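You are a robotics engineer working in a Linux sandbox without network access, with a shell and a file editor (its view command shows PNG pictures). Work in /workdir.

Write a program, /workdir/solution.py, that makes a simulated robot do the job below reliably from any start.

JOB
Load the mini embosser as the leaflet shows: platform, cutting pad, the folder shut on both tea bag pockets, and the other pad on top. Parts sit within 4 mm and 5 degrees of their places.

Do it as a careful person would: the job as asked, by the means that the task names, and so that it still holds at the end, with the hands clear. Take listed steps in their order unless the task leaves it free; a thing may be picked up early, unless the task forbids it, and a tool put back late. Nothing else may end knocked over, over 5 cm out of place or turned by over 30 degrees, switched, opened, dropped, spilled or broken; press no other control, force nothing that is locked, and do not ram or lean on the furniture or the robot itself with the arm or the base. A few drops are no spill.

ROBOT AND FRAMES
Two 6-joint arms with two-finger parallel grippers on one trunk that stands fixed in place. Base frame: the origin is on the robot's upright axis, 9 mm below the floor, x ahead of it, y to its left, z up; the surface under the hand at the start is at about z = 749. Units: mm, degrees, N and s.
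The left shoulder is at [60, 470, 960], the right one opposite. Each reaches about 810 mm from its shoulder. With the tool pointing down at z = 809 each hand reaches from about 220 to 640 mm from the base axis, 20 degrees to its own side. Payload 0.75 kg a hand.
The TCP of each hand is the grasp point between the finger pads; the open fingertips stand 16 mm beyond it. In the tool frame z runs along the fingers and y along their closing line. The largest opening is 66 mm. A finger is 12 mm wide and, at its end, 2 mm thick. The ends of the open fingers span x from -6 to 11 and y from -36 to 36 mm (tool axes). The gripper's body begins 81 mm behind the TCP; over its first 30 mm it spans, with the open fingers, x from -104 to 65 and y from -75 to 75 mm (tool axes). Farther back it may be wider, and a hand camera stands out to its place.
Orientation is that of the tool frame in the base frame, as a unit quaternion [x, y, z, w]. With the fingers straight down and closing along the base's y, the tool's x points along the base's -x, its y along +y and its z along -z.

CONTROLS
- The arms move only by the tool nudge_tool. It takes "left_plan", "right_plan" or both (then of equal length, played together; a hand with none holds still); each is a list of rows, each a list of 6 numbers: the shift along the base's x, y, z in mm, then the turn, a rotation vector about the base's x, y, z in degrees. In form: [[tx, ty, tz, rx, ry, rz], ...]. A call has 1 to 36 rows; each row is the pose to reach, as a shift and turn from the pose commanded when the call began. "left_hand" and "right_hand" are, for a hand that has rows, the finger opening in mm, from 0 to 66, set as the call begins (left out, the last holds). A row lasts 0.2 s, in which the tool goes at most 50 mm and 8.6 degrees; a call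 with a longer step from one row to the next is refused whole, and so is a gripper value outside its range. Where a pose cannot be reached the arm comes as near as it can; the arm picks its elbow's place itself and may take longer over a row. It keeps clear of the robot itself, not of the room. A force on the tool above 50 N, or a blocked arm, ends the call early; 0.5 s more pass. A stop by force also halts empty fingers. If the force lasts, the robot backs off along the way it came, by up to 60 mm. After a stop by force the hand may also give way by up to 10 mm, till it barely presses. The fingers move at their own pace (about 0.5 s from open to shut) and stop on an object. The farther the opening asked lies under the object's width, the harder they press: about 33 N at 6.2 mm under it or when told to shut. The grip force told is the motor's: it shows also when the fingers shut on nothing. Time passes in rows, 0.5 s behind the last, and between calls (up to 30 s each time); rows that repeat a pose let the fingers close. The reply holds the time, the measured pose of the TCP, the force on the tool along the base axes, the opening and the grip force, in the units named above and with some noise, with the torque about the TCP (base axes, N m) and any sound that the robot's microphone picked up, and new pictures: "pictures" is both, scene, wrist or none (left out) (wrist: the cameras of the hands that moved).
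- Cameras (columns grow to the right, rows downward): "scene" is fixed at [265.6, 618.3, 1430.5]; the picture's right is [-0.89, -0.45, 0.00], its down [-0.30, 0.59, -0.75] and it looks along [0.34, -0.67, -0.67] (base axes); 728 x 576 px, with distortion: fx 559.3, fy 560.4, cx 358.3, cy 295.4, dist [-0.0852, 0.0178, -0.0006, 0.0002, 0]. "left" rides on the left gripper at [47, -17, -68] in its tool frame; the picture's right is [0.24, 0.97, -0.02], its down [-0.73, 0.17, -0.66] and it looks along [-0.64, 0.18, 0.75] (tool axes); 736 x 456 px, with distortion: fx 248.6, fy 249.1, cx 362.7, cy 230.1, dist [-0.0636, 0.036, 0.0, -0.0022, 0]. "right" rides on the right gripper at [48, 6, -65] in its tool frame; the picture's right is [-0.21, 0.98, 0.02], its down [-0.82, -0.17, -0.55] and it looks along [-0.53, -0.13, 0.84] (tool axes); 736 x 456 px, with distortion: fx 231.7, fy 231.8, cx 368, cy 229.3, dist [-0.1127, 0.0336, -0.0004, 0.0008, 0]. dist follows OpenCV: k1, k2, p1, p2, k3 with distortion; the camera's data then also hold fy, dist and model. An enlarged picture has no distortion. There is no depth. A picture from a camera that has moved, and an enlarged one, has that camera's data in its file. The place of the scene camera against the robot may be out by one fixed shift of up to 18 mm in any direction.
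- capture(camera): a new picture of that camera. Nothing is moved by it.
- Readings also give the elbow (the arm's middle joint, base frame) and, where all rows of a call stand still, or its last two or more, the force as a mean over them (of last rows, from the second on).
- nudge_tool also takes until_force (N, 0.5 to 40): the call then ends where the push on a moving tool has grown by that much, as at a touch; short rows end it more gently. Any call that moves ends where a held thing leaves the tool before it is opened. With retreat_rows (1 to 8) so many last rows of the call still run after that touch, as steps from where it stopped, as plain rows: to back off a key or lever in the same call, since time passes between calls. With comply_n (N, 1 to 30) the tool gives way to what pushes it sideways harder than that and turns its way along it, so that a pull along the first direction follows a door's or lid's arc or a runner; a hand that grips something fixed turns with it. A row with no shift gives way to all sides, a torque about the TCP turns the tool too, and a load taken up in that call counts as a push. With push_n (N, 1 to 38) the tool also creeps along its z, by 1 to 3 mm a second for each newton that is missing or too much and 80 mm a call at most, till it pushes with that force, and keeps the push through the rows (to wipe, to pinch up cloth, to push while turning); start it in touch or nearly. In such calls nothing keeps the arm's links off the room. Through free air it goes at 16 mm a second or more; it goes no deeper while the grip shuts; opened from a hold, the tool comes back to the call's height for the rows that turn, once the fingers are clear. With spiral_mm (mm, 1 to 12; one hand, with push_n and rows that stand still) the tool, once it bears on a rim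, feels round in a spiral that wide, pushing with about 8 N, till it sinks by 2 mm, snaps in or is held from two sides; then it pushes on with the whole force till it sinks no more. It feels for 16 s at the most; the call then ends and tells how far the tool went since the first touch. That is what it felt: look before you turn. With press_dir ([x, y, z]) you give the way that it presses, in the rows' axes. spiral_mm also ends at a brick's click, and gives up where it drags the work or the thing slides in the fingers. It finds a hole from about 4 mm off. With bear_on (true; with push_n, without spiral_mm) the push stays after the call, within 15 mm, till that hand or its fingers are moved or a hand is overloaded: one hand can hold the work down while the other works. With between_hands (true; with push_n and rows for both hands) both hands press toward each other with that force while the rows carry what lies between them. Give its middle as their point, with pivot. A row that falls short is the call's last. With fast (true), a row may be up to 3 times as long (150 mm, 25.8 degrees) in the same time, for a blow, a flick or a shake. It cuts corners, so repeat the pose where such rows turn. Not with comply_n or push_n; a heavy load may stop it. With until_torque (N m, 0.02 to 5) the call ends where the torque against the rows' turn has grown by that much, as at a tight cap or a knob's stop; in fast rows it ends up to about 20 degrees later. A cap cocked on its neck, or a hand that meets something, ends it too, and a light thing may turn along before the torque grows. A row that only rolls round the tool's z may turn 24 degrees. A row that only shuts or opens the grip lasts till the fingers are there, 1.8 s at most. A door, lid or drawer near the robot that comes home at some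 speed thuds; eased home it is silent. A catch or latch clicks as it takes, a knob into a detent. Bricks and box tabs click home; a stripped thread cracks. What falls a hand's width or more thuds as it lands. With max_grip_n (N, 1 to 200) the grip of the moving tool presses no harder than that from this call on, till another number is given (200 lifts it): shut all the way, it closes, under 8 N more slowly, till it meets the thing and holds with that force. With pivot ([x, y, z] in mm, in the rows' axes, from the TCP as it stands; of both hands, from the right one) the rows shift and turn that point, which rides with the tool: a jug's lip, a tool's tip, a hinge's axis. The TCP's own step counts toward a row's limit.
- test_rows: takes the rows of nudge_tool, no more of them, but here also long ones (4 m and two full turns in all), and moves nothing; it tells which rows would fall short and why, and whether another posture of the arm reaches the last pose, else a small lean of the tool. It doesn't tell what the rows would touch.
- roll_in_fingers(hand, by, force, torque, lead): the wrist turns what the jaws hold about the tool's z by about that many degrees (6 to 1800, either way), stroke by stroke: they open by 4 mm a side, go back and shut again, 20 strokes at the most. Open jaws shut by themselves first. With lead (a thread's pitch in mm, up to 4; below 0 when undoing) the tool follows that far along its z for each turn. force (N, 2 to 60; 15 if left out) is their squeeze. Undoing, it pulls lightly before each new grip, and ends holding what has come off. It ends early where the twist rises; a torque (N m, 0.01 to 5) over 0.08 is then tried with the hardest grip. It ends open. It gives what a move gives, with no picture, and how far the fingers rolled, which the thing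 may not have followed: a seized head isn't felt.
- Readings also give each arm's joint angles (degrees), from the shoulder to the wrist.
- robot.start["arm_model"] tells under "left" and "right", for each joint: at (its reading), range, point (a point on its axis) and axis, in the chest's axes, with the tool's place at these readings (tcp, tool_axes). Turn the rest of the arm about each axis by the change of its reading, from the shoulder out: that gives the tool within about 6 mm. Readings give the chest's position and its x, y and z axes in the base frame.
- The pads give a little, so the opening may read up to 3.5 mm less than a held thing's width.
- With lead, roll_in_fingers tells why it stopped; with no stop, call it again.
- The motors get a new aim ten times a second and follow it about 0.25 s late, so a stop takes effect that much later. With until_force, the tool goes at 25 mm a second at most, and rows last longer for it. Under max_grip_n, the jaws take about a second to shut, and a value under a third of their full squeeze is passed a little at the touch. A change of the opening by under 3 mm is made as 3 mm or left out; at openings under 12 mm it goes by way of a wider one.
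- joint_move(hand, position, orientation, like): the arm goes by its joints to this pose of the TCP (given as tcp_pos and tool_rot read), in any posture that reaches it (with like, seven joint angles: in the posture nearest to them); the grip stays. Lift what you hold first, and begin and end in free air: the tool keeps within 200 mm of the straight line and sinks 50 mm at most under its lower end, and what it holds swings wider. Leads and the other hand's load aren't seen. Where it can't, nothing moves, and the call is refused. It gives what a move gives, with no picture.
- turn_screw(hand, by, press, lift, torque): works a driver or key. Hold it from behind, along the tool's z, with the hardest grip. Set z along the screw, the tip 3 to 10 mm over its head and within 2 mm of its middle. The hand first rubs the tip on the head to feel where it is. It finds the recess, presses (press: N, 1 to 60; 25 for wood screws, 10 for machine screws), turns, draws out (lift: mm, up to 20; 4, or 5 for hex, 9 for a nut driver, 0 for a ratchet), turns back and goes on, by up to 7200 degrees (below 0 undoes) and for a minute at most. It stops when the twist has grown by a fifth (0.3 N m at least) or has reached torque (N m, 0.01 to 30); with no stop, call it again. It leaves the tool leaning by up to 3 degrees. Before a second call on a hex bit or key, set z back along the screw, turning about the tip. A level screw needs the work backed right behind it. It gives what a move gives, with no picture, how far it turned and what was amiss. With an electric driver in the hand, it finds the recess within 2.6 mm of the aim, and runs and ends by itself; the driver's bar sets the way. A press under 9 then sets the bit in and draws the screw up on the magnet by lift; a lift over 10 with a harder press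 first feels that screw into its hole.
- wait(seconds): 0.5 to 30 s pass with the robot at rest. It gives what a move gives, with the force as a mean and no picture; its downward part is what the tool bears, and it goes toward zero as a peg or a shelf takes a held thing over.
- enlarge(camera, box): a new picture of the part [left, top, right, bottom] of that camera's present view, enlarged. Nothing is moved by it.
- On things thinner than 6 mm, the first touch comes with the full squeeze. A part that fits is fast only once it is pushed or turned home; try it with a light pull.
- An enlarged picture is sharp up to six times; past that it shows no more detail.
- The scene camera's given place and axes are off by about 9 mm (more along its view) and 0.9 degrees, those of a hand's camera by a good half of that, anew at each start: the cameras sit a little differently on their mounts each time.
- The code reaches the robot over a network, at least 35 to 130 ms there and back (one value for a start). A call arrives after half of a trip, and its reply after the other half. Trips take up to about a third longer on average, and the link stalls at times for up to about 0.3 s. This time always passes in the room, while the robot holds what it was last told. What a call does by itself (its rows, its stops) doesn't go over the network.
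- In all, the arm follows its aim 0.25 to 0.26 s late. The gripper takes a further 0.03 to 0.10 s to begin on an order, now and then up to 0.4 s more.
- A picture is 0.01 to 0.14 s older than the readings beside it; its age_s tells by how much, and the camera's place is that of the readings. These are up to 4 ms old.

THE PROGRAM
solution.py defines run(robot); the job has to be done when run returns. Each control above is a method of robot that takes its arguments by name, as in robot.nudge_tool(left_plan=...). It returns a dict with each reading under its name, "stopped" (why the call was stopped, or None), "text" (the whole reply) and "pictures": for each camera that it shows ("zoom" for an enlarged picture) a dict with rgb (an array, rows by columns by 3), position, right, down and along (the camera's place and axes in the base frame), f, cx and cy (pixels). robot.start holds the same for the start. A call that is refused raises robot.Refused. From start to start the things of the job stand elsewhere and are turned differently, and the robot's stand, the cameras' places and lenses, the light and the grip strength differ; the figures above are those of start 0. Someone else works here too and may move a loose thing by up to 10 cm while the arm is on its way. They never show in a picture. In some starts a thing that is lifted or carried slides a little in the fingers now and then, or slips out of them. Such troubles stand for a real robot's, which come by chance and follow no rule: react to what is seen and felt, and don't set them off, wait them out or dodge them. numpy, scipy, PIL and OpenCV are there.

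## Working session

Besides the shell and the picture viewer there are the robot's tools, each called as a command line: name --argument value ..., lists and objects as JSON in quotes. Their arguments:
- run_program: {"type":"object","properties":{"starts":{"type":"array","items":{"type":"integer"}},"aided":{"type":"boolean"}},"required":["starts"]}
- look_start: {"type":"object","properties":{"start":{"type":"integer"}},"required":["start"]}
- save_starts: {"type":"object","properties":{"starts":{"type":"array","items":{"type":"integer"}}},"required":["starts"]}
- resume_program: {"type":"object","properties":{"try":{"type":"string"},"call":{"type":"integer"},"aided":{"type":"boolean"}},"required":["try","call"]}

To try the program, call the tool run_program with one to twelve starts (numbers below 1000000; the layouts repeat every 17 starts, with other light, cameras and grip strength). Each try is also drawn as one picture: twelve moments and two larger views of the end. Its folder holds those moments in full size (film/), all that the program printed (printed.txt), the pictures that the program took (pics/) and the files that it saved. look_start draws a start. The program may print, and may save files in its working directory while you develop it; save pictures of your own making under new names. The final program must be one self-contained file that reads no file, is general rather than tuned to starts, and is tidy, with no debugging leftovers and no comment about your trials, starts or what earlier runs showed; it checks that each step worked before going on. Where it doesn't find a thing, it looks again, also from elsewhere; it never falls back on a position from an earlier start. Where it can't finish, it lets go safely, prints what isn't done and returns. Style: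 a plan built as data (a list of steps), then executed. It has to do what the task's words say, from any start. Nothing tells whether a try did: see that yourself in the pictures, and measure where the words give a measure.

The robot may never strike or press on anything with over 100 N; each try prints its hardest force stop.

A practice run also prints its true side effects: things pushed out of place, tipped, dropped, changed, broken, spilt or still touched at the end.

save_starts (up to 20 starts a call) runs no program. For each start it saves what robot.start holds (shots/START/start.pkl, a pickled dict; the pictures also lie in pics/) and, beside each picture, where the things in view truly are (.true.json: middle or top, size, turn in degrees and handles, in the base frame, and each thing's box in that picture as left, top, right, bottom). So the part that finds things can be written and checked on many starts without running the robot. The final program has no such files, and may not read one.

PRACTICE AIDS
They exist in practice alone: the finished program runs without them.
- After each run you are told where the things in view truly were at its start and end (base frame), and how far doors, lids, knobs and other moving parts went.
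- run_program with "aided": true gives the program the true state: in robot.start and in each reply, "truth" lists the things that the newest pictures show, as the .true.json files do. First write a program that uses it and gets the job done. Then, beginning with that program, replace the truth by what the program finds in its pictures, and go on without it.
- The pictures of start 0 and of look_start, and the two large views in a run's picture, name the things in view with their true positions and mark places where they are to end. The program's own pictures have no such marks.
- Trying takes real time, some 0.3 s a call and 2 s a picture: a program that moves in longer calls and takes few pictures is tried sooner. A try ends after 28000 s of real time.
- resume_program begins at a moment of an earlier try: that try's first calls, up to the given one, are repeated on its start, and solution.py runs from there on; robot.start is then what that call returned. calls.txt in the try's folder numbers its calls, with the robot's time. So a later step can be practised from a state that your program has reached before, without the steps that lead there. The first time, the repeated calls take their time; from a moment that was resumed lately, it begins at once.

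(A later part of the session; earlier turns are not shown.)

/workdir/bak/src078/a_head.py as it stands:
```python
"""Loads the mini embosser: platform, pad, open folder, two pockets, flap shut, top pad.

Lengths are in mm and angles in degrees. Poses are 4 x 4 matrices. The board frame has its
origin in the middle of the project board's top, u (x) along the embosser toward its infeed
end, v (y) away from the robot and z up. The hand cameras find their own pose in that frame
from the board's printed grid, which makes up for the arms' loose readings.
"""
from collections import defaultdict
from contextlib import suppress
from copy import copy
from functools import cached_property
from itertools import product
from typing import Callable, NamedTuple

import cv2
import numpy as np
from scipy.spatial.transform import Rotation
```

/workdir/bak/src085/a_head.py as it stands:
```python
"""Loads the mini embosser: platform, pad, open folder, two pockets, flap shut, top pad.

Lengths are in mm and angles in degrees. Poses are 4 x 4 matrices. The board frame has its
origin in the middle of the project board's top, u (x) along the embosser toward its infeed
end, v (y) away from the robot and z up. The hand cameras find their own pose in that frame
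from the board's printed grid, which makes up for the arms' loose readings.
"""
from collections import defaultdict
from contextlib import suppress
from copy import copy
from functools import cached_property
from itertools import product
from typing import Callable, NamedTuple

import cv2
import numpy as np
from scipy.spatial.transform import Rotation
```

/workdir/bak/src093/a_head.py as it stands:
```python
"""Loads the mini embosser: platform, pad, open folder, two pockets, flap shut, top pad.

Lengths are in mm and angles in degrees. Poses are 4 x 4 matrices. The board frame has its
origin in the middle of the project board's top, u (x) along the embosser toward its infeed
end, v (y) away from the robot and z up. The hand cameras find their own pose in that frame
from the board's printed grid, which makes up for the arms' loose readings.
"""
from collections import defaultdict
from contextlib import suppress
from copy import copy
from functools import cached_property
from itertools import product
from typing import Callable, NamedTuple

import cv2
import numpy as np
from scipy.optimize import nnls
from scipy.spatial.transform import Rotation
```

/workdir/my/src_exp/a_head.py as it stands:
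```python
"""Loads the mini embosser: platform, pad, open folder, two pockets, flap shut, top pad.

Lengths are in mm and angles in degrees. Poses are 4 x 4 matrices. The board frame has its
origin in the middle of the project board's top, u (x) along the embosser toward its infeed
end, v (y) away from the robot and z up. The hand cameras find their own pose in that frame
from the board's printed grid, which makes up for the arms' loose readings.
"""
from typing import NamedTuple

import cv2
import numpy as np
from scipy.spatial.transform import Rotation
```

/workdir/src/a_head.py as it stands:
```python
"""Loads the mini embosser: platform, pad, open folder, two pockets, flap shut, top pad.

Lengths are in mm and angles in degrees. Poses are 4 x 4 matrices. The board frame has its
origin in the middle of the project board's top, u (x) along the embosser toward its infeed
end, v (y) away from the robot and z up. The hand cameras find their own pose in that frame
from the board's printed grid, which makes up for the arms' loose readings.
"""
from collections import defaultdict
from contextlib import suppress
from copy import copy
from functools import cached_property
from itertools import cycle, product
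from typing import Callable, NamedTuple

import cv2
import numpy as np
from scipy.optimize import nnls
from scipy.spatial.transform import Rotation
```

```bash
cd /workdir && ls && wc -l src/*.py && cat build.sh && ls runs | tail -5
```

```text
__pycache__
bak
base0.py
brief.sh
build.sh
dev.py
dev.txt
devlog.py
devrun.py
ed.py
exp1.py
exp10.py
exp11.py
exp12.py
exp13.py
exp2.py
exp3.py
exp4.py
exp5.py
exp6.py
exp7.py
exp8.py
exp9.py
expcommon.py
fin.py
fork.py
lg.sh
lq.sh
mont.py
my
pics
runs
sh2.py
sh3.py
shots
show.py
solution.py
src
start0
t.py
t1.py
t2.py
t_118.py
t_53.py
t_65.py
t_arc.py
t_b2.py
t_bed.py
t_bed2.py
t_bed3.py
t_bed4.py
t_bed5.py
t_bias.py
t_bj.py
t_cage.py
t_clip.py
t_cover.py
t_dr.py
t_dr2.py
t_drop.py
t_f.py
t_f2.py
t_f3.py
t_f4.py
t_fall.py
t_far.py
t_fb.py
t_fold2.py
t_folder.py
t_fp.py
t_g.py
t_g2.py
t_g3.py
t_g4.py
t_g5.py
t_gz.py
t_h2.py
t_h3.py
t_hand.py
t_jt.py
t_l2.py
t_l3.py
t_l4.py
t_land.py
t_layer.py
t_lie.py
t_mc.py
t_mv.py
t_mv2.py
t_near.py
t_p0.py
t_p1.py
t_p2.py
t_pitch.py
t_pp.py
t_pp0.py
t_ps.py
t_pz.py
t_r2.py
t_reach.py
t_rep.py
t_route.py
t_rp.py
t_sc.py
t_search.py
t_sk.py
t_st.py
t_stack.py
t_sw.py
t_tip.py
t_tr.py
t_vp.py
t_vp2.py
t_vp3.py
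t_w.py
t_w2.py
t_x.py
tc.py
tf.py
tj.py
tq.py
tr.py
tt.py
x.py
x1.py
x2.py
x3.py
    41 src/a2_const.py
    19 src/a_head.py
   100 src/b_geom.py
    94 src/c_view.py
    67 src/d2_edges.py
   196 src/d_grid.py
    54 src/e_kin.py
   111 src/f_calib.py
   282 src/g_arm.py
   330 src/h_parts.py
   199 src/i_bench.py
   338 src/j_carry.py
   181 src/k_folder.py
   225 src/l_plan.py
  2237 total
#!/bin/bash
# usage: build.sh [extra files] ; concatenates src + extras into solution.py
cd /workdir; cat src/a_head.py $(LC_ALL=C ls src/*.py | grep -v a_head) "$@" > solution.py; python3 -m py_compile solution.py
093_start126
093_start129
094_start118
094_start129
094_start146
```

```bash
cd /workdir && cat src/l_plan.py
```

```text
# ---------------------------------------------------------------- the plan

TOLERANCE = (4.0, 5.0)      # of a part's place and of its turn
FLAP_FOOT = 1.2     # by how much the upright flap draws the base's outline toward itself
ON_THE_FLAP = pose((0, -.7, 4))     # from the open folder's frame, which takes in its hinge, to the shut one's
JAWS_PLAY = 1.2     # that is left to the folder when the layers are squared up
NUDGED = (0, .6, 0, 0, 0, 1.5)      # how a pocket shifts and turns for each millimetre that its outer end is pushed
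PAST_THE_FLAP = (20, 26, 32)    # from how far toward the robot the open folder is looked at


def see_part(bench, step, before, after):
    """An opaque part's pose if it lies level on the stack."""
    kind, place = step.kind, step.place
    guesses = [place, *Chart([after], place[:3, 3], (90, 60)).candidates(kind, 3)]
    fits = [fit_part([after], kind, guess, (4, 4, .2, 0, 0, 4, 0), (9, 5, 3), faint=kind.green) for guess in guesses]
    for frame, score in sorted(fits, key=lambda fit: -fit[1]):
        distinct = score > .6 if kind.green else score > .4 and end_contrast([after], kind, frame) > .2
        frame = identify([after], kind, frame) if distinct else None
        if frame is not None and all(norm(between(frame, other)[:2]) > 20 for other in bench.laid[kind]):
            return frame
    return None


def see_layer(bench, step, before, after):
    return new_layer(before, after, step.kind, step.place)


def see_open_folder(bench, step, before, after):
    """The base's pose if it lies on the stack; the flap has to stand and veil what is behind it."""
    folder = new_layer(before, after, FOLDER, step.place) if bench.flap_up else None
    if folder is None:
        return None
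    if change(before, after, flap_pose(folder, 90) @ pose((0, 3, 0)), 62, 25) < .07:
        raise Trouble("the folder's flap does not stand open")
    off = between(step.place, shifted(folder, v=-FLAP_FOOT))
    return moved(step.place, off - np.clip(off * (.15, .4, 0, 0, 0, .5), -.8, .8))     # the hand is as sure as this look


def misfit(frames, least_along=-np.inf):
    """How the folder and its pockets lie as a whole against their places.

    Gives the shift whose undoing would leave them the widest margins, and how much of the tolerance
    the worst of them takes up now and then.
    """
    places = np.array([FOLDER_PLACE, INNER_PLACE, OUTER_PLACE][:len(frames)])
    offsets = np.array([between(place, frame)[[0, 1, 5]] for place, frame in zip(places, frames)])
    steps = np.vstack([(0, 0, 0), offsets.mean(0) + np.mgrid[-4:4:41j, -4:4:41j, -4:4:41j].reshape(3, -1).T])
    steps[:, 0] = steps[:, 0].clip(least_along)
    left = offsets - steps[:, None]
    left[..., 1] -= np.radians(steps[:, 2:]) * (places[:, 0, 3] - STACK_U)
    shares = np.c_[norm(left[..., :2]) / TOLERANCE[0], np.abs(left[..., 2]) / TOLERANCE[1]]
    best = (shares ** 6).sum(1).argmin()
    whole = POCKETS_PLACE @ flat(*steps[best, :2], 0, steps[best, 2]) @ inv(POCKETS_PLACE)
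    return whole, shares[0].max(), shares[best].max()


def pocket_aim(bench, place):
    """Where to lay a pocket so that it comes to its place as the folder is squared up and trimmed."""
    shifts = bench.laid[FOLDER][0] @ inv(FOLDER_PLACE), misfit(bench.contents)[0]
    squared, trimmed = (between(place, shift @ place) for shift in shifts)
    return moved(place, (squared * (0, 1, 0, 0, 0, 1) + trimmed) / 2)


def straighten_pockets(bench):
    """Nudges a pocket by its near edge if no shift of the shut folder would bring both to their places.

    The pocket that is left alone tells whether the slippery folder has come along.
    """
    def left_after(index, end, far):
        frames = bench.contents
        frames[1 + index] = moved(frames[1 + index], far * np.multiply(NUDGED, (1, 1, 1, 1, 1, end)))
        return misfit(frames)[2]

    deeper = .2
    for _ in range(5):
        folder, *pockets = bench.contents
        left, index, end, far = min((left_after(*nudge), *nudge) for nudge in product((0, 1), (-1, 0, 1), (1.5, 2.5)))
        if misfit(bench.contents)[2] < max(.88, left + .05) or abs(between(FOLDER_PLACE, folder)[1]) > 4.5:
            break
        with suppress(OutOfReach):
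            push_across(bench, POCKET, shifted(bench.bed @ pockets[index], z=-deeper), far, end * POCKET.length / 3)
        view = bench.inspect()
        seen, scores = zip(*(fit_part([view], POCKET, pocket, (4, 4, .2, 0, 0, 4, 0), faint=1) for pocket in pockets))
        if min(scores) < .4:
            raise Trouble("a pocket no longer shows in the folder")
        deeper += .5 * (norm(between(pockets[index], seen[index])) < .8)
        if norm(between(pockets[1 - index], seen[1 - index])) > .8:
            bench.note_shift(seen[1 - index] @ inv(pockets[1 - index]))
        bench.laid[POCKET] = list(seen)


def follow_folder(bench, view):
    """Notes whether the flap lies on the pockets, and where they show the folder to have got to."""
    pockets, green = veiled_pockets(view, POCKETS_PLACE, bench.laid[POCKET])
    if green < .05:
        raise Trouble("the pockets no longer show in the folder")
    bench.flap_up = green > .3
    bench.note_shift(amid(pockets) @ inv(amid(bench.laid[POCKET])))
    bench.laid[POCKET] = pockets


def see_shut_folder(bench, step, before, after):
    follow_folder(bench, after)
    return None if bench.flap_up else bench.laid[FOLDER][0] @ ON_THE_FLAP


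def trim_folder(bench):
    """Slides the squared folder till it and its pockets lie well within their tolerance.

    The pockets show how it moves; the fingers that touch it tell better where its edges are.
    """
    across = between(FOLDER_PLACE, bench.laid[FOLDER][0])[1]
    bench.laid[FOLDER] = [shifted(bench.laid[FOLDER][0], v=np.clip(across, -JAWS_PLAY, JAWS_PLAY) - across)]
    for _ in range(5):
        (by_pushes, now, then), (by_any_means, _, at_best), left = misfit(bench.contents, 0), misfit(bench.contents), None
        lying, pushed, dragged = (bench.bed @ inv(way) @ bench.laid[FOLDER][0] @ ON_THE_FLAP
                                  for way in (np.eye(4), by_pushes, by_any_means))
        if then > max(.9, at_best + .1):
            drag(bench, bench.right, lying, between(lying, dragged)[:2], LIGHTLY)
        elif now < max(.7, then + .08) or (left := push_home(bench, SHUT_FOLDER, lying, pushed)) is None:
            break
        follow_folder(bench, bench.inspect())
        if bench.flap_up:
            raise Trouble("the folder has come open")
        if left is not None:
            folder = bench.laid[FOLDER][0]
            bench.laid[FOLDER] = [moved(folder, .7 * between(folder, inv(bench.bed) @ left @ inv(ON_THE_FLAP)))]
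    if misfit(bench.contents)[1] > 1:
        print("The pockets could not be brought wholly within their tolerance.")


def slide_pocket(bench, step, lying):
    """Slides a pocket to its place and notes how far the slippery folder has come along."""
    slide(bench, step, lying)
    place, was = inv(bench.bed) @ step.place, inv(bench.bed) @ lying
    folder, slid = bench.laid[FOLDER][0], place @ inv(was)
    pockets = [place, *(way @ pocket for pocket in bench.laid[POCKET] for way in (np.eye(4), slid))]
    seen = new_layer(bench.looks[FOLDER][0], bench.inspect(PAST_THE_FLAP), FOLDER, FOLDER_PLACE, pockets)
    if seen is not None:
        came, whole = (between(folder, other)[[0, 1, 5]] for other in (shifted(seen, v=-FLAP_FOOT), slid @ folder))
        if came @ whole > whole @ whole / 2:
            bench.note_shift(slid)


def work_at(bench, step):
    """Works at one step till a look at the stack shows it done."""
    before, lying, searches, mends = bench.inspect(step.rolls), None, 0, 0
    bench.looks[step.kind].append(before)
    if step.kind is POCKET:
        step = step._replace(place=pocket_aim(bench, step.place))
    for _ in range(10):
        on_board = step._replace(place=bench.bed @ step.place)
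        try:
            if lying is None:
                step.act(bench, on_board)
            else:
                mends += 1
                step.mend(bench, on_board, bench.bed @ lying)
        except Trouble as trouble:
            print(f"{step.what}: {trouble}")
            searches += isinstance(trouble, Missing)
            bench.let_go(step.kind)
            bench.inspect()
        lying = step.check(bench, step, before, bench.inspect(step.rolls))
        if lying is not None:
            off = between(step.place, lying)[[0, 1, 5]] / step.leeway
            if max(norm(off[:2]), abs(off[2])) < 1 + .06 * mends:
                bench.note_laid(step.kind, lying)
                return
        elif searches > 1:
            break
    raise Trouble("it did not work in several attempts")


class Chore(NamedTuple):
    """A step that gets the bench ready."""
    what: str
    carry_out: Callable


class Step(NamedTuple):
    """A step that builds up the stack."""
    what: str
    kind: Kind
    place: np.ndarray       # of the part's top, in the embosser's frame
    act: Callable
    check: Callable         # gives the part's pose on the stack, or None
    mend: Callable          # takes it from there to its place
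    leeway: tuple = (2.3, 2.3, 3.4)     # along and across in mm, and in degrees
    rolls: tuple = FROM_ABOVE      # from how far toward the robot the check may look

    def carry_out(self, bench):
        work_at(bench, self)


PLATFORM_PLACE = flat(STACK_U, BED_V, 43.7)
FOLDER_PLACE = flat(STACK_U, BED_V + .7, 48.7)
INNER_PLACE, POCKETS_PLACE, OUTER_PLACE = (flat(STACK_U + along, BED_V, 49.7) for along in (-31.4, 0, 31.4))
SHUT_PLACE = FOLDER_PLACE @ ON_THE_FLAP
PLAN = [
    Chore("a look round the board", Bench.survey),
    Chore("the folder made safe from tipping", steady_folder),
    Step("the platform on the embosser's bed", PLATFORM, PLATFORM_PLACE, lay, see_part, lay),
    Step("a cutting pad on the platform", PAD, flat(STACK_U, BED_V, 46.7), lay, see_layer, slide, (2.8, 3.6, 3.4)),
    Step("the open folder on the pad", FOLDER, FOLDER_PLACE, lay_folder, see_open_folder, slide, (3, 3.5, 6), PAST_THE_FLAP),
    Step("the inner pocket in the folder", POCKET, INNER_PLACE, lay, see_part, slide_pocket, (4.4, 4.4, 7)),
    Step("the outer pocket in the folder", POCKET, OUTER_PLACE, lay, see_part, slide_pocket, (4.6, 4.6, 7)),
    Chore("the pockets straightened", straighten_pockets),
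    Step("the folder shut", SHUT_FOLDER, SHUT_PLACE, shut_flap, see_shut_folder, slide, (7, 4.5, 5)),
    Step("the layers squared up", SHUT_FOLDER, SHUT_PLACE, square_up, see_shut_folder, slide, (7, 4.5, 5)),
    Chore("the pockets trimmed to their places", trim_folder),
    Step("the other pad on top", PAD, flat(STACK_U, BED_V, 55.7), lay, see_layer, slide, (2.9, 2.9, 3.4)),
]


def run(robot):
    bench, steps = Bench(robot), list(PLAN)
    try:
        while steps:
            steps[0].carry_out(bench)
            steps.pop(0)
    except Trouble as trouble:
        print(f"Stopped, as {trouble}. Not done: {'; '.join(step.what for step in steps)}.")
    bench.park(bench.right)
```

```bash
cd /workdir && cat src/j_carry.py
```

```text
# ---------------------------------------------------------------- laying a part that is held by its edges

class Grip(NamedTuple):
    """How the right hand takes a part by its long edges and lets it go again."""
    along: float        # from the part's middle toward the wrist
    depth: float        # of the fingers' heels under its top
    bite: float         # the least depth with which it is carried over the embosser
    leans: tuple
    before: float       # the openings to come with, to hold with and to let go with
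    shut: float
    after: float
    force: float        # the least squeeze that shows it held
    sag: float          # of its ends, when it hangs in the fingers
    drop: float         # how high it is let go at the least
    rolls: tuple        # how far it may be tipped toward the robot then
    throw: tuple        # how far it glides on, along and across, and turns as it falls flat
    askew: tuple = (0, -4, 4)       # how far the hand may be tipped against it when taking it
    aside: tuple = (0,)     # and how far off its middle, so that the closing jaws push it over


GRIPS = {PLATFORM: Grip(7, 7.5, 4, (42, 30, 15), WIDE_OPEN, 50, WIDE_OPEN, 10, 4, 1, (0, 4, 8, 12), (-.4, -.3, 0),
                        (0, 4, -4, 8, -8)),
         PAD: Grip(4, 11, 2, (42, 30), WIDE_OPEN, 57.2, WIDE_OPEN, .8, 10, 5, (0, 4, 8, 12, 16), (-.9, -.2, 0)),
         POCKET: Grip(2, 6, 4, (35, 42, 27, 20, 10), 54, 42.2, 47, 0, 0, 3, (30, 34), (.3, 2.7, 0),
                      (0, 6, -6), (0, 4, -4, 8, -8))}
CLEARANCE = 2.5     # of the fingers' heels over what lies under a part as it is let go
LIGHTLY, FIRMLY = 3.5, 6.5      # how far under a surface the fingers aim to rest on it
BACK_OFF = pose((0, 0, -23))
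SQUASH = 4.5        # the most that the jaws read under the width of a part that they hold


def grasp(grip, lean):
    """The tip's pose in the part's frame."""
    return tip_pose((grip.along * lean / grip.leans[0], 0, -grip.depth), 0, lean) @ inv(pose(HEEL))


def tipped(kind, frame, roll):
    """A part's pose tipped up about its near edge."""
    return frame @ pose((0, -kind.width / 2, 0), rot((roll, 0, 0))) @ pose((0, kind.width / 2, 0))


def overlap(kind, frame, other_kind, other, margin):
    points = carry(inv(other) @ frame, lattice(kind.length / 2, kind.width / 2, 2))[..., :2]
    return bool((np.abs(points) < (other_kind.length / 2 + margin, other_kind.width / 2 + margin)).all(-1).any())


def covered(kind, frame, boxes, margin):
    """Those of the boxes that a part reaches over."""
    points = carry(levelled(frame, STICK_TOP / 2), lattice(kind.length / 2, kind.width / 2, 2))
    return {box for box in boxes if inside(points, box, margin).any()}


def way_to_stack(kind, lying, end):
    """A part's poses from the board: lifted, level beside the embosser, and over its end."""
    grip = GRIPS[kind]
    aside = (165, 0) if lying[0, 3] > 110 and lying[1, 3] > 20 else (25, -105)
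    height = grip.drop + grip.sag + 8
    lift = end[2, 3] + height - lying[2, 3] if covered(kind, lying, EMBOSSER, 30) else 20 + grip.sag
    return shifted(lying, z=lift), shifted(levelled(end), *aside, height), shifted(end, 8, z=height)


def free_spots(bench, kind, lying):
    """Where a part may be set down on the board, its stands first."""
    others = [(other, frame) for other, frames in bench.loose.items() for frame in frames
              if other is not kind or norm(between(frame, lying)[:2]) > 30]
    stands = [flat(u, v, STICK_TOP + kind.thickness) for u, v, _, _ in STANDS.get(kind.name, ())]
    bare = [flat(u, v, kind.thickness) for u, v in ((255, 80), (55, -25), (-120, -55), (220, -48), (255, 120))]
    spots = sorted(stands, key=lambda stand: norm(between(stand, lying)[:2]))
    spots += [spot for spot in bare if not covered(kind, spot, STICKS, 5)]
    return [spot for spot in spots if not any(overlap(kind, spot, other, frame, 10) for other, frame in others)]


def choose_way(bench, kind, lying, place):
    """The grasp, the tip's pose for it and where the part is let go.

    If no grasp serves at both ends, that is a free spot on the board where it can be taken anew.
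    None if it cannot be taken at all.
    """
    arm, grip = bench.right, GRIPS[kind]

    def fits(tip, rise):
        return bench.fits(arm, tip) and arm.posture(shifted(tip, z=rise)) is not None

    short = place @ inv(flat(*grip.throw[:2], 0, grip.throw[2]))
    direct = [(lean, tipped(kind, short, roll)) for roll, lean in product(grip.rolls, grip.leans)]
    by_a_spot = [(lean, spot) for spot in free_spots(bench, kind, lying) for lean in (0, -12)]
    for askew, aside, (lean, end) in (way for ends in (direct, by_a_spot) for way in product(grip.askew, grip.aside, ends)):
        held = grasp(grip, lean)
        first = lying @ pose(held[:3, 3] + (0, aside, 0), rot((askew, 0, 0)) @ held[:3, :3])
        bite = max(lying[2, 3], kind.thickness) - bench.floor_under(kind, lying, first, 1.5)
        if bite < (grip.bite if lean > 0 else min(grip.bite, kind.thickness)) or bench.grazes_embosser(first, grip.before):
            continue
        if (lean <= 0 or abs(yaw_of(lying)) < 100) and fits(first, 35) and fits(end @ held, grip.drop + 10):
            if lean <= 0 or arm.can_pass(first, *(stop @ held for stop in way_to_stack(kind, lying, end))):
                return held, first, end
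    return None


def seen_again(views, kind, frame):
    """A part's pose bettered by these views, the last of which has to show it still there."""
    loose = 3 * (tilt_of(frame) > 4)
    by_all, agreement = fit_part(views, kind, frame, (1.5, 1.5, 2.5, loose, loose, 1.5, 1), (12, 7, 4, 3))
    for guess in (by_all, frame) if agreement > .6 else (frame,):
        now, score = fit_part(views[-1:], kind, guess, (3, 3, .7, 0, 0, 3, 1 + loose), edges=2)
        if score > .5 and guess is by_all and norm(between(guess, now)) < 1.5:
            return by_all
    if score < .5:
        raise Trouble(f"the {kind.name} is no longer where it was")
    del views[:-1]
    return now


def holds(arm, kind):
    return kind.width - SQUASH < arm.opening < kind.width + 2 and abs(arm.squeeze) >= GRIPS[kind].force


def check_grip(arm, kind):
    if not holds(arm, kind):
        raise Trouble(f"the fingers do not hold the {kind.name}")


def take(bench, kind, lying, views, held, first):
    """Grips a part, looking at it again on the way down; gives the grasp as it came out, the last view and the part in it."""
    arm, grip = bench.right, GRIPS[kind]
    aim = inv(lying) @ first
    opening = min(grip.before + 2 * abs(aim[1, 3]), WIDE_OPEN)
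    bench.travel(arm, shifted(first, z=35), grip=opening)
    for height in (grip.depth + 16, grip.depth + 5):
        arm.move(shifted(lying @ aim, z=height), step=10)
        if height < grip.depth + 10:
            arm.settle(shifted(lying @ aim, z=height), (2, 1, 2))
        view = arm.look()
        if views:
            views.append(view)
            lying = seen_again(views, kind, lying)
    goal = lying @ aim
    floor = bench.floor_under(kind, lying, goal, -.5)
    goal = shifted(goal, z=max(0, floor - carry(goal, HEEL)[2]))
    arm.move(goal, step=5)
    for overrun in (1.2, 1.2, 3, 3, 3):
        arm.settle(goal, (2, 1, .7), tries=4)
        arm.jaws(grip.shut)
        if holds(arm, kind) and arm.opening > grip.shut - overrun:
            break
        arm.jaws(opening)
    if arm.opening < grip.shut - .7:
        arm.jaws(arm.opening)       # else the jaws would open again by their least step
    check_grip(arm, kind)
    bench.holder = arm, shifted(arm.tip, z=grip.depth + 1), kind.width - SQUASH
    return shifted(held, *between(aim, inv(lying) @ arm.tip)[:3] * (1, 0, 1)), (view, lying)


def in_hand(arm, view, kind, held, seen):
    """The grasp as the view shows it, after any slide in the fingers."""
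    check_grip(arm, kind)
    slid = slid_by(kind, *seen, view, view.tip @ inv(held)) if kind.opacity == 1 else 0.0
    if slid is None and kind is POCKET:
        raise Trouble("the pocket is not in the hand")
    return shifted(held, -(slid or 0.0))


def lay(bench, step, lying=None):
    """Brings a part to its place, from the board or from where it lies amiss on the stack."""
    arm, kind, grip, views = bench.right, step.kind, GRIPS[step.kind], []
    if lying is None:
        lying, views = bench.find(arm, kind)
    for _ in range(3):
        way = choose_way(bench, kind, lying, step.place)
        if way is not None or not views:
            break
        drag_clear(bench, kind, lying)
        lying, views = bench.find(arm, kind)
    if way is None and views:
        raise Trouble(f"the {kind.name} lies where it cannot be taken")
    if way is None:
        return slide(bench, step, lying)
    (held, seen), end = take(bench, kind, lying, views, *way[:2]), way[2]
    onto_stack = bench.near_embosser(end)
    lifted, beside, over = way_to_stack(kind, arm.tip @ inv(held), end)
    if not views:
        arm.move(shifted(arm.tip, z=6 + grip.sag), step=6)
    elif onto_stack:
        for stop in (lifted, beside):
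            held = in_hand(arm, arm.move(stop @ held, step=15, look=True), kind, held, seen)
        arm.move(over @ held, step=12)
    else:
        height = bench.highest(lying, end, kind.length / 2 + 20) + kind.thickness + grip.sag + 8
        held = in_hand(arm, arm.move(shifted(arm.tip, z=height - lying[2, 3]), step=15, look=True), kind, held, seen)
        arm.swing(shifted(end @ held, z=height - end[2, 3]))
    depth = -carry(held, HEEL)[2]       # a tipped part glides down the near finger by that much
    goal = shifted(end @ held, v=(grip.depth - depth) * end[2, 1], z=max(grip.drop, CLEARANCE + depth - kind.thickness))
    arm.move(shifted(goal, z=7), step=10)
    arm.settle(shifted(goal, z=7), (2, .8, 2), tries=4)
    slid = between(held, in_hand(arm, arm.look(), kind, held, seen))
    goal = moved(goal, slid * (norm(slid) > 1))
    arm.move(goal, step=5)
    arm.settle(goal, tries=4, spare=1)
    arm.jaws(grip.after)
    bench.holder = None
    arm.draw_back(8, -tilt_of(end) / 2, 25)
    if not onto_stack:
        bench.loose[kind][0] = end
        lay(bench, step)


def push(bench, kind, ways, opening):
    """Pushes a part slowly by its edge. Each way gives the tip's poses above the part, beside it and at the end."""
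    arm = bench.right
    above, beside, end = first_of(poses for poses in ways if arm.can_pass(*poses))
    bench.travel(arm, above, grip=opening, look=True)
    arm.settle(above, (2, 1, 3), tries=2)
    arm.move(beside, step=8)
    arm.settle(beside, (2, 1, .1 * kind.thickness + .25))
    arm.move(end, step=1.5)
    if between(arm.tip, end) @ unit(between(beside, end)) > .4:
        arm.move(end, step=1.5)
    arm.move(beside, step=3)
    arm.draw_back(8, 0, 25)


def push_across(bench, kind, lying, way, along):
    """Pushes a flat part sideways at one point of its length, with the other finger over or beside the stack."""
    side, depth = -np.sign(way), .7 * kind.thickness
    opening, near_rolls, far_rolls = (12, (20, 30, 38), ()) if bench.flap_up else (WIDE_OPEN, (16, 24), (-6, 0, 4, 8, 12))
    other_is_clear = carry(inv(bench.bed) @ lying, (along, 0, 0))[1] < BED_V + 3

    def at(v, z, lean, roll):
        heel = lying @ tip_pose((along, side * kind.width / 2 + v, z), 0, lean, roll)
        return heel @ inv(shifted(pose(HEEL), v=side * opening / 2))

    ways = ((at(3 * side, 20, lean, roll + 4), at(3 * side, -depth, lean, roll), at(way, -depth, lean, roll))
            for roll, lean in product(far_rolls if side > 0 else near_rolls, (42, 30, 50))
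            if side * roll <= 0 or other_is_clear)
    push(bench, kind, ways, opening)


def push_inward(bench, kind, lying, way):
    """Pushes a flat part toward the housing with the slanting ends of the shut fingers."""
    depth = .7 * kind.thickness

    def at(u, z, lean, roll):
        return lying @ tip_pose((kind.length / 2 + depth / np.tan(np.radians(lean)) + u, 0, z), 0, lean, roll) @ inv(pose(HEEL))

    ways = ((at(4, 20, lean, roll + 4), at(4, -depth, lean, roll), at(way, -depth, lean, roll))
            for roll, lean in product((0, 6, 12), (42, 50)) if way < 0 and not bench.flap_up)
    push(bench, kind, ways, 0)


def push_home(bench, kind, lying, place):
    """Pushes a part toward its place as far as pushes can; gives where the fingers have left it, or None.

    Pushed sideways a third of its length from the middle, it turns about the opposite point.
    """
    way, left = .85 * between(lying, place), None
    pushes = [(push_inward, (way[0],), way * (1, 0, 0, 0, 0, 0))]
    for along in (kind.length / 3, -kind.length / 3):
        far = way[1] + along * np.radians(way[5])
        pushes.append((push_across, (far, along), np.array([0, far / 2, 0, 0, 0, np.degrees(far / 2 / along)])))
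    for one_push, (far, *where), effect in pushes:
        if abs(far) > .55:
            with suppress(OutOfReach):
                one_push(bench, kind, lying, far, *where)
                left = lying = moved(lying, effect)
    return left


def drag(bench, arm, lying, way, press=FIRMLY):
    """Slides a flat part by that way with the fingertips resting on its middle."""
    yaws = (-75, -30, 0, 30, 55) if arm is bench.right else (180, 150, 210, 120)
    holds = (tip_pose(lying[:3, 3], yaw, lean) @ inv(pose(HEEL)) for yaw, lean in product(yaws, (30, 42)))
    hold = first_of(hold for hold in holds if all(bench.fits(arm, end) and not bench.grazes_embosser(end, 20)
                                                  for end in (hold, shifted(hold, *way), shifted(hold @ BACK_OFF, z=5))))
    bench.travel(arm, shifted(hold @ BACK_OFF, z=5), grip=12)
    arm.move(shifted(hold, z=4), step=8)
    arm.settle(shifted(hold, z=4), (3, 3, 1.2))
    above = arm.tip
    for depth in (press, press + 1.5, press + 3):
        arm.press(shifted(hold, *between(hold, above)[:2], -depth))
        if arm.tip[2, 3] < hold[2, 3] + .6:
            break
    goal = aim = shifted(arm.tip, *between(arm.tip, above)[:2] / 2 + way, -depth)
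    for attempt in range(6):
        arm.press(aim)
        miss = between(arm.tip, goal)[:2]
        aim = shifted(aim, *.6 * miss)
        if norm(miss) < .6 + .15 * attempt or norm(between(goal, aim)) > 14:
            break
    arm.move(shifted(arm.tip, z=6), shifted(arm.tip @ BACK_OFF, z=5), step=6)


def slide(bench, step, lying):
    """Pushes a part to its place by its edges where that serves, as dragging it may take along what lies under it."""
    way = between(lying, step.place)
    outward, across, turn = way[[0, 1, 5]] / step.leeway
    if outward > max(abs(across), abs(turn)) or abs(way[1]) > 6 or push_home(bench, step.kind, lying, step.place) is None:
        drag(bench, bench.right, lying, way[:2], LIGHTLY)


def drag_clear(bench, kind, lying):
    """Slides a part that cannot be taken away from the embosser, or else toward the hand's side of the board."""
    spot = lying[:2, 3]
    away = spot - (np.clip(spot[0], *BED_ENDS), BED_V)
    if norm(away) > 130 or spot[1] > BED_V:
        away = np.subtract((220, 60) if spot[1] > BED_V else (120, -50), spot)
    under = covered(kind, lying, STICKS + EMBOSSER, -2)
    ways = (far * rot((0, 0, side * turn))[:2, :2] @ unit(away)
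            for turn, far, side in product(range(0, 181, 30), (35, 22), (1, -1)))
    way = first_of(way for way in ways
                   if all(covered(kind, shifted(lying, *way * share), STICKS + EMBOSSER, 0) <= under for share in (.5, 1)))
    drag(bench, bench.right, lying, way)
    bench.loose[kind][0] = shifted(levelled(lying, kind.thickness if tilt_of(lying) > 6 else None), *way)


def square_up(bench, step):
    """Lines the layers up between the jaws.

    Each finger first pushes slowly from its side, as a knock would make the pockets slide in the folder.
    """
    arm, edge, platform = bench.right, PLATFORM.width / 2 + .7, bench.bed @ PLATFORM_PLACE

    def way(along, least_roll, lean):
        depth = least_roll / 3 - 1.7
        heels = ((16, -1, -edge - 9, 25), (16, -1, -edge - 9, -1.5), (16, -1, -edge, -1.5),
                 *((least_roll, 1, v, depth) for v in (WIDE_OPEN - edge, edge, WIDE_OPEN / 2)))
        return [platform @ tip_pose((along, v, z), 0, lean, roll) @ inv(shifted(pose(HEEL), v=side * WIDE_OPEN / 2))
                for roll, side, v, z in heels]

    choice = first_of(choice for choice in product((0, 15, 30), (0, 4, 8), (42, 50)) if arm.can_pass(*way(*choice)))
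    above, beside, *pushes, centred = way(*choice)
    bench.travel(arm, above, grip=WIDE_OPEN, look=True)
    arm.move(beside, step=8)
    arm.settle(beside, (3, 1, 1), tries=4)
    arm.move(*pushes, centred, step=3, turn=2.5)
    arm.settle(centred, (3, .7, 1))
    arm.jaws(PLATFORM.width + .2 + choice[1] / 4, max_grip_n=SOFT_GRIP)     # jaws that are rolled would pinch the stack
    arm.jaws(WIDE_OPEN, max_grip_n=FULL_GRIP)
    arm.draw_back(8, -choice[1] / 2, 30)
```

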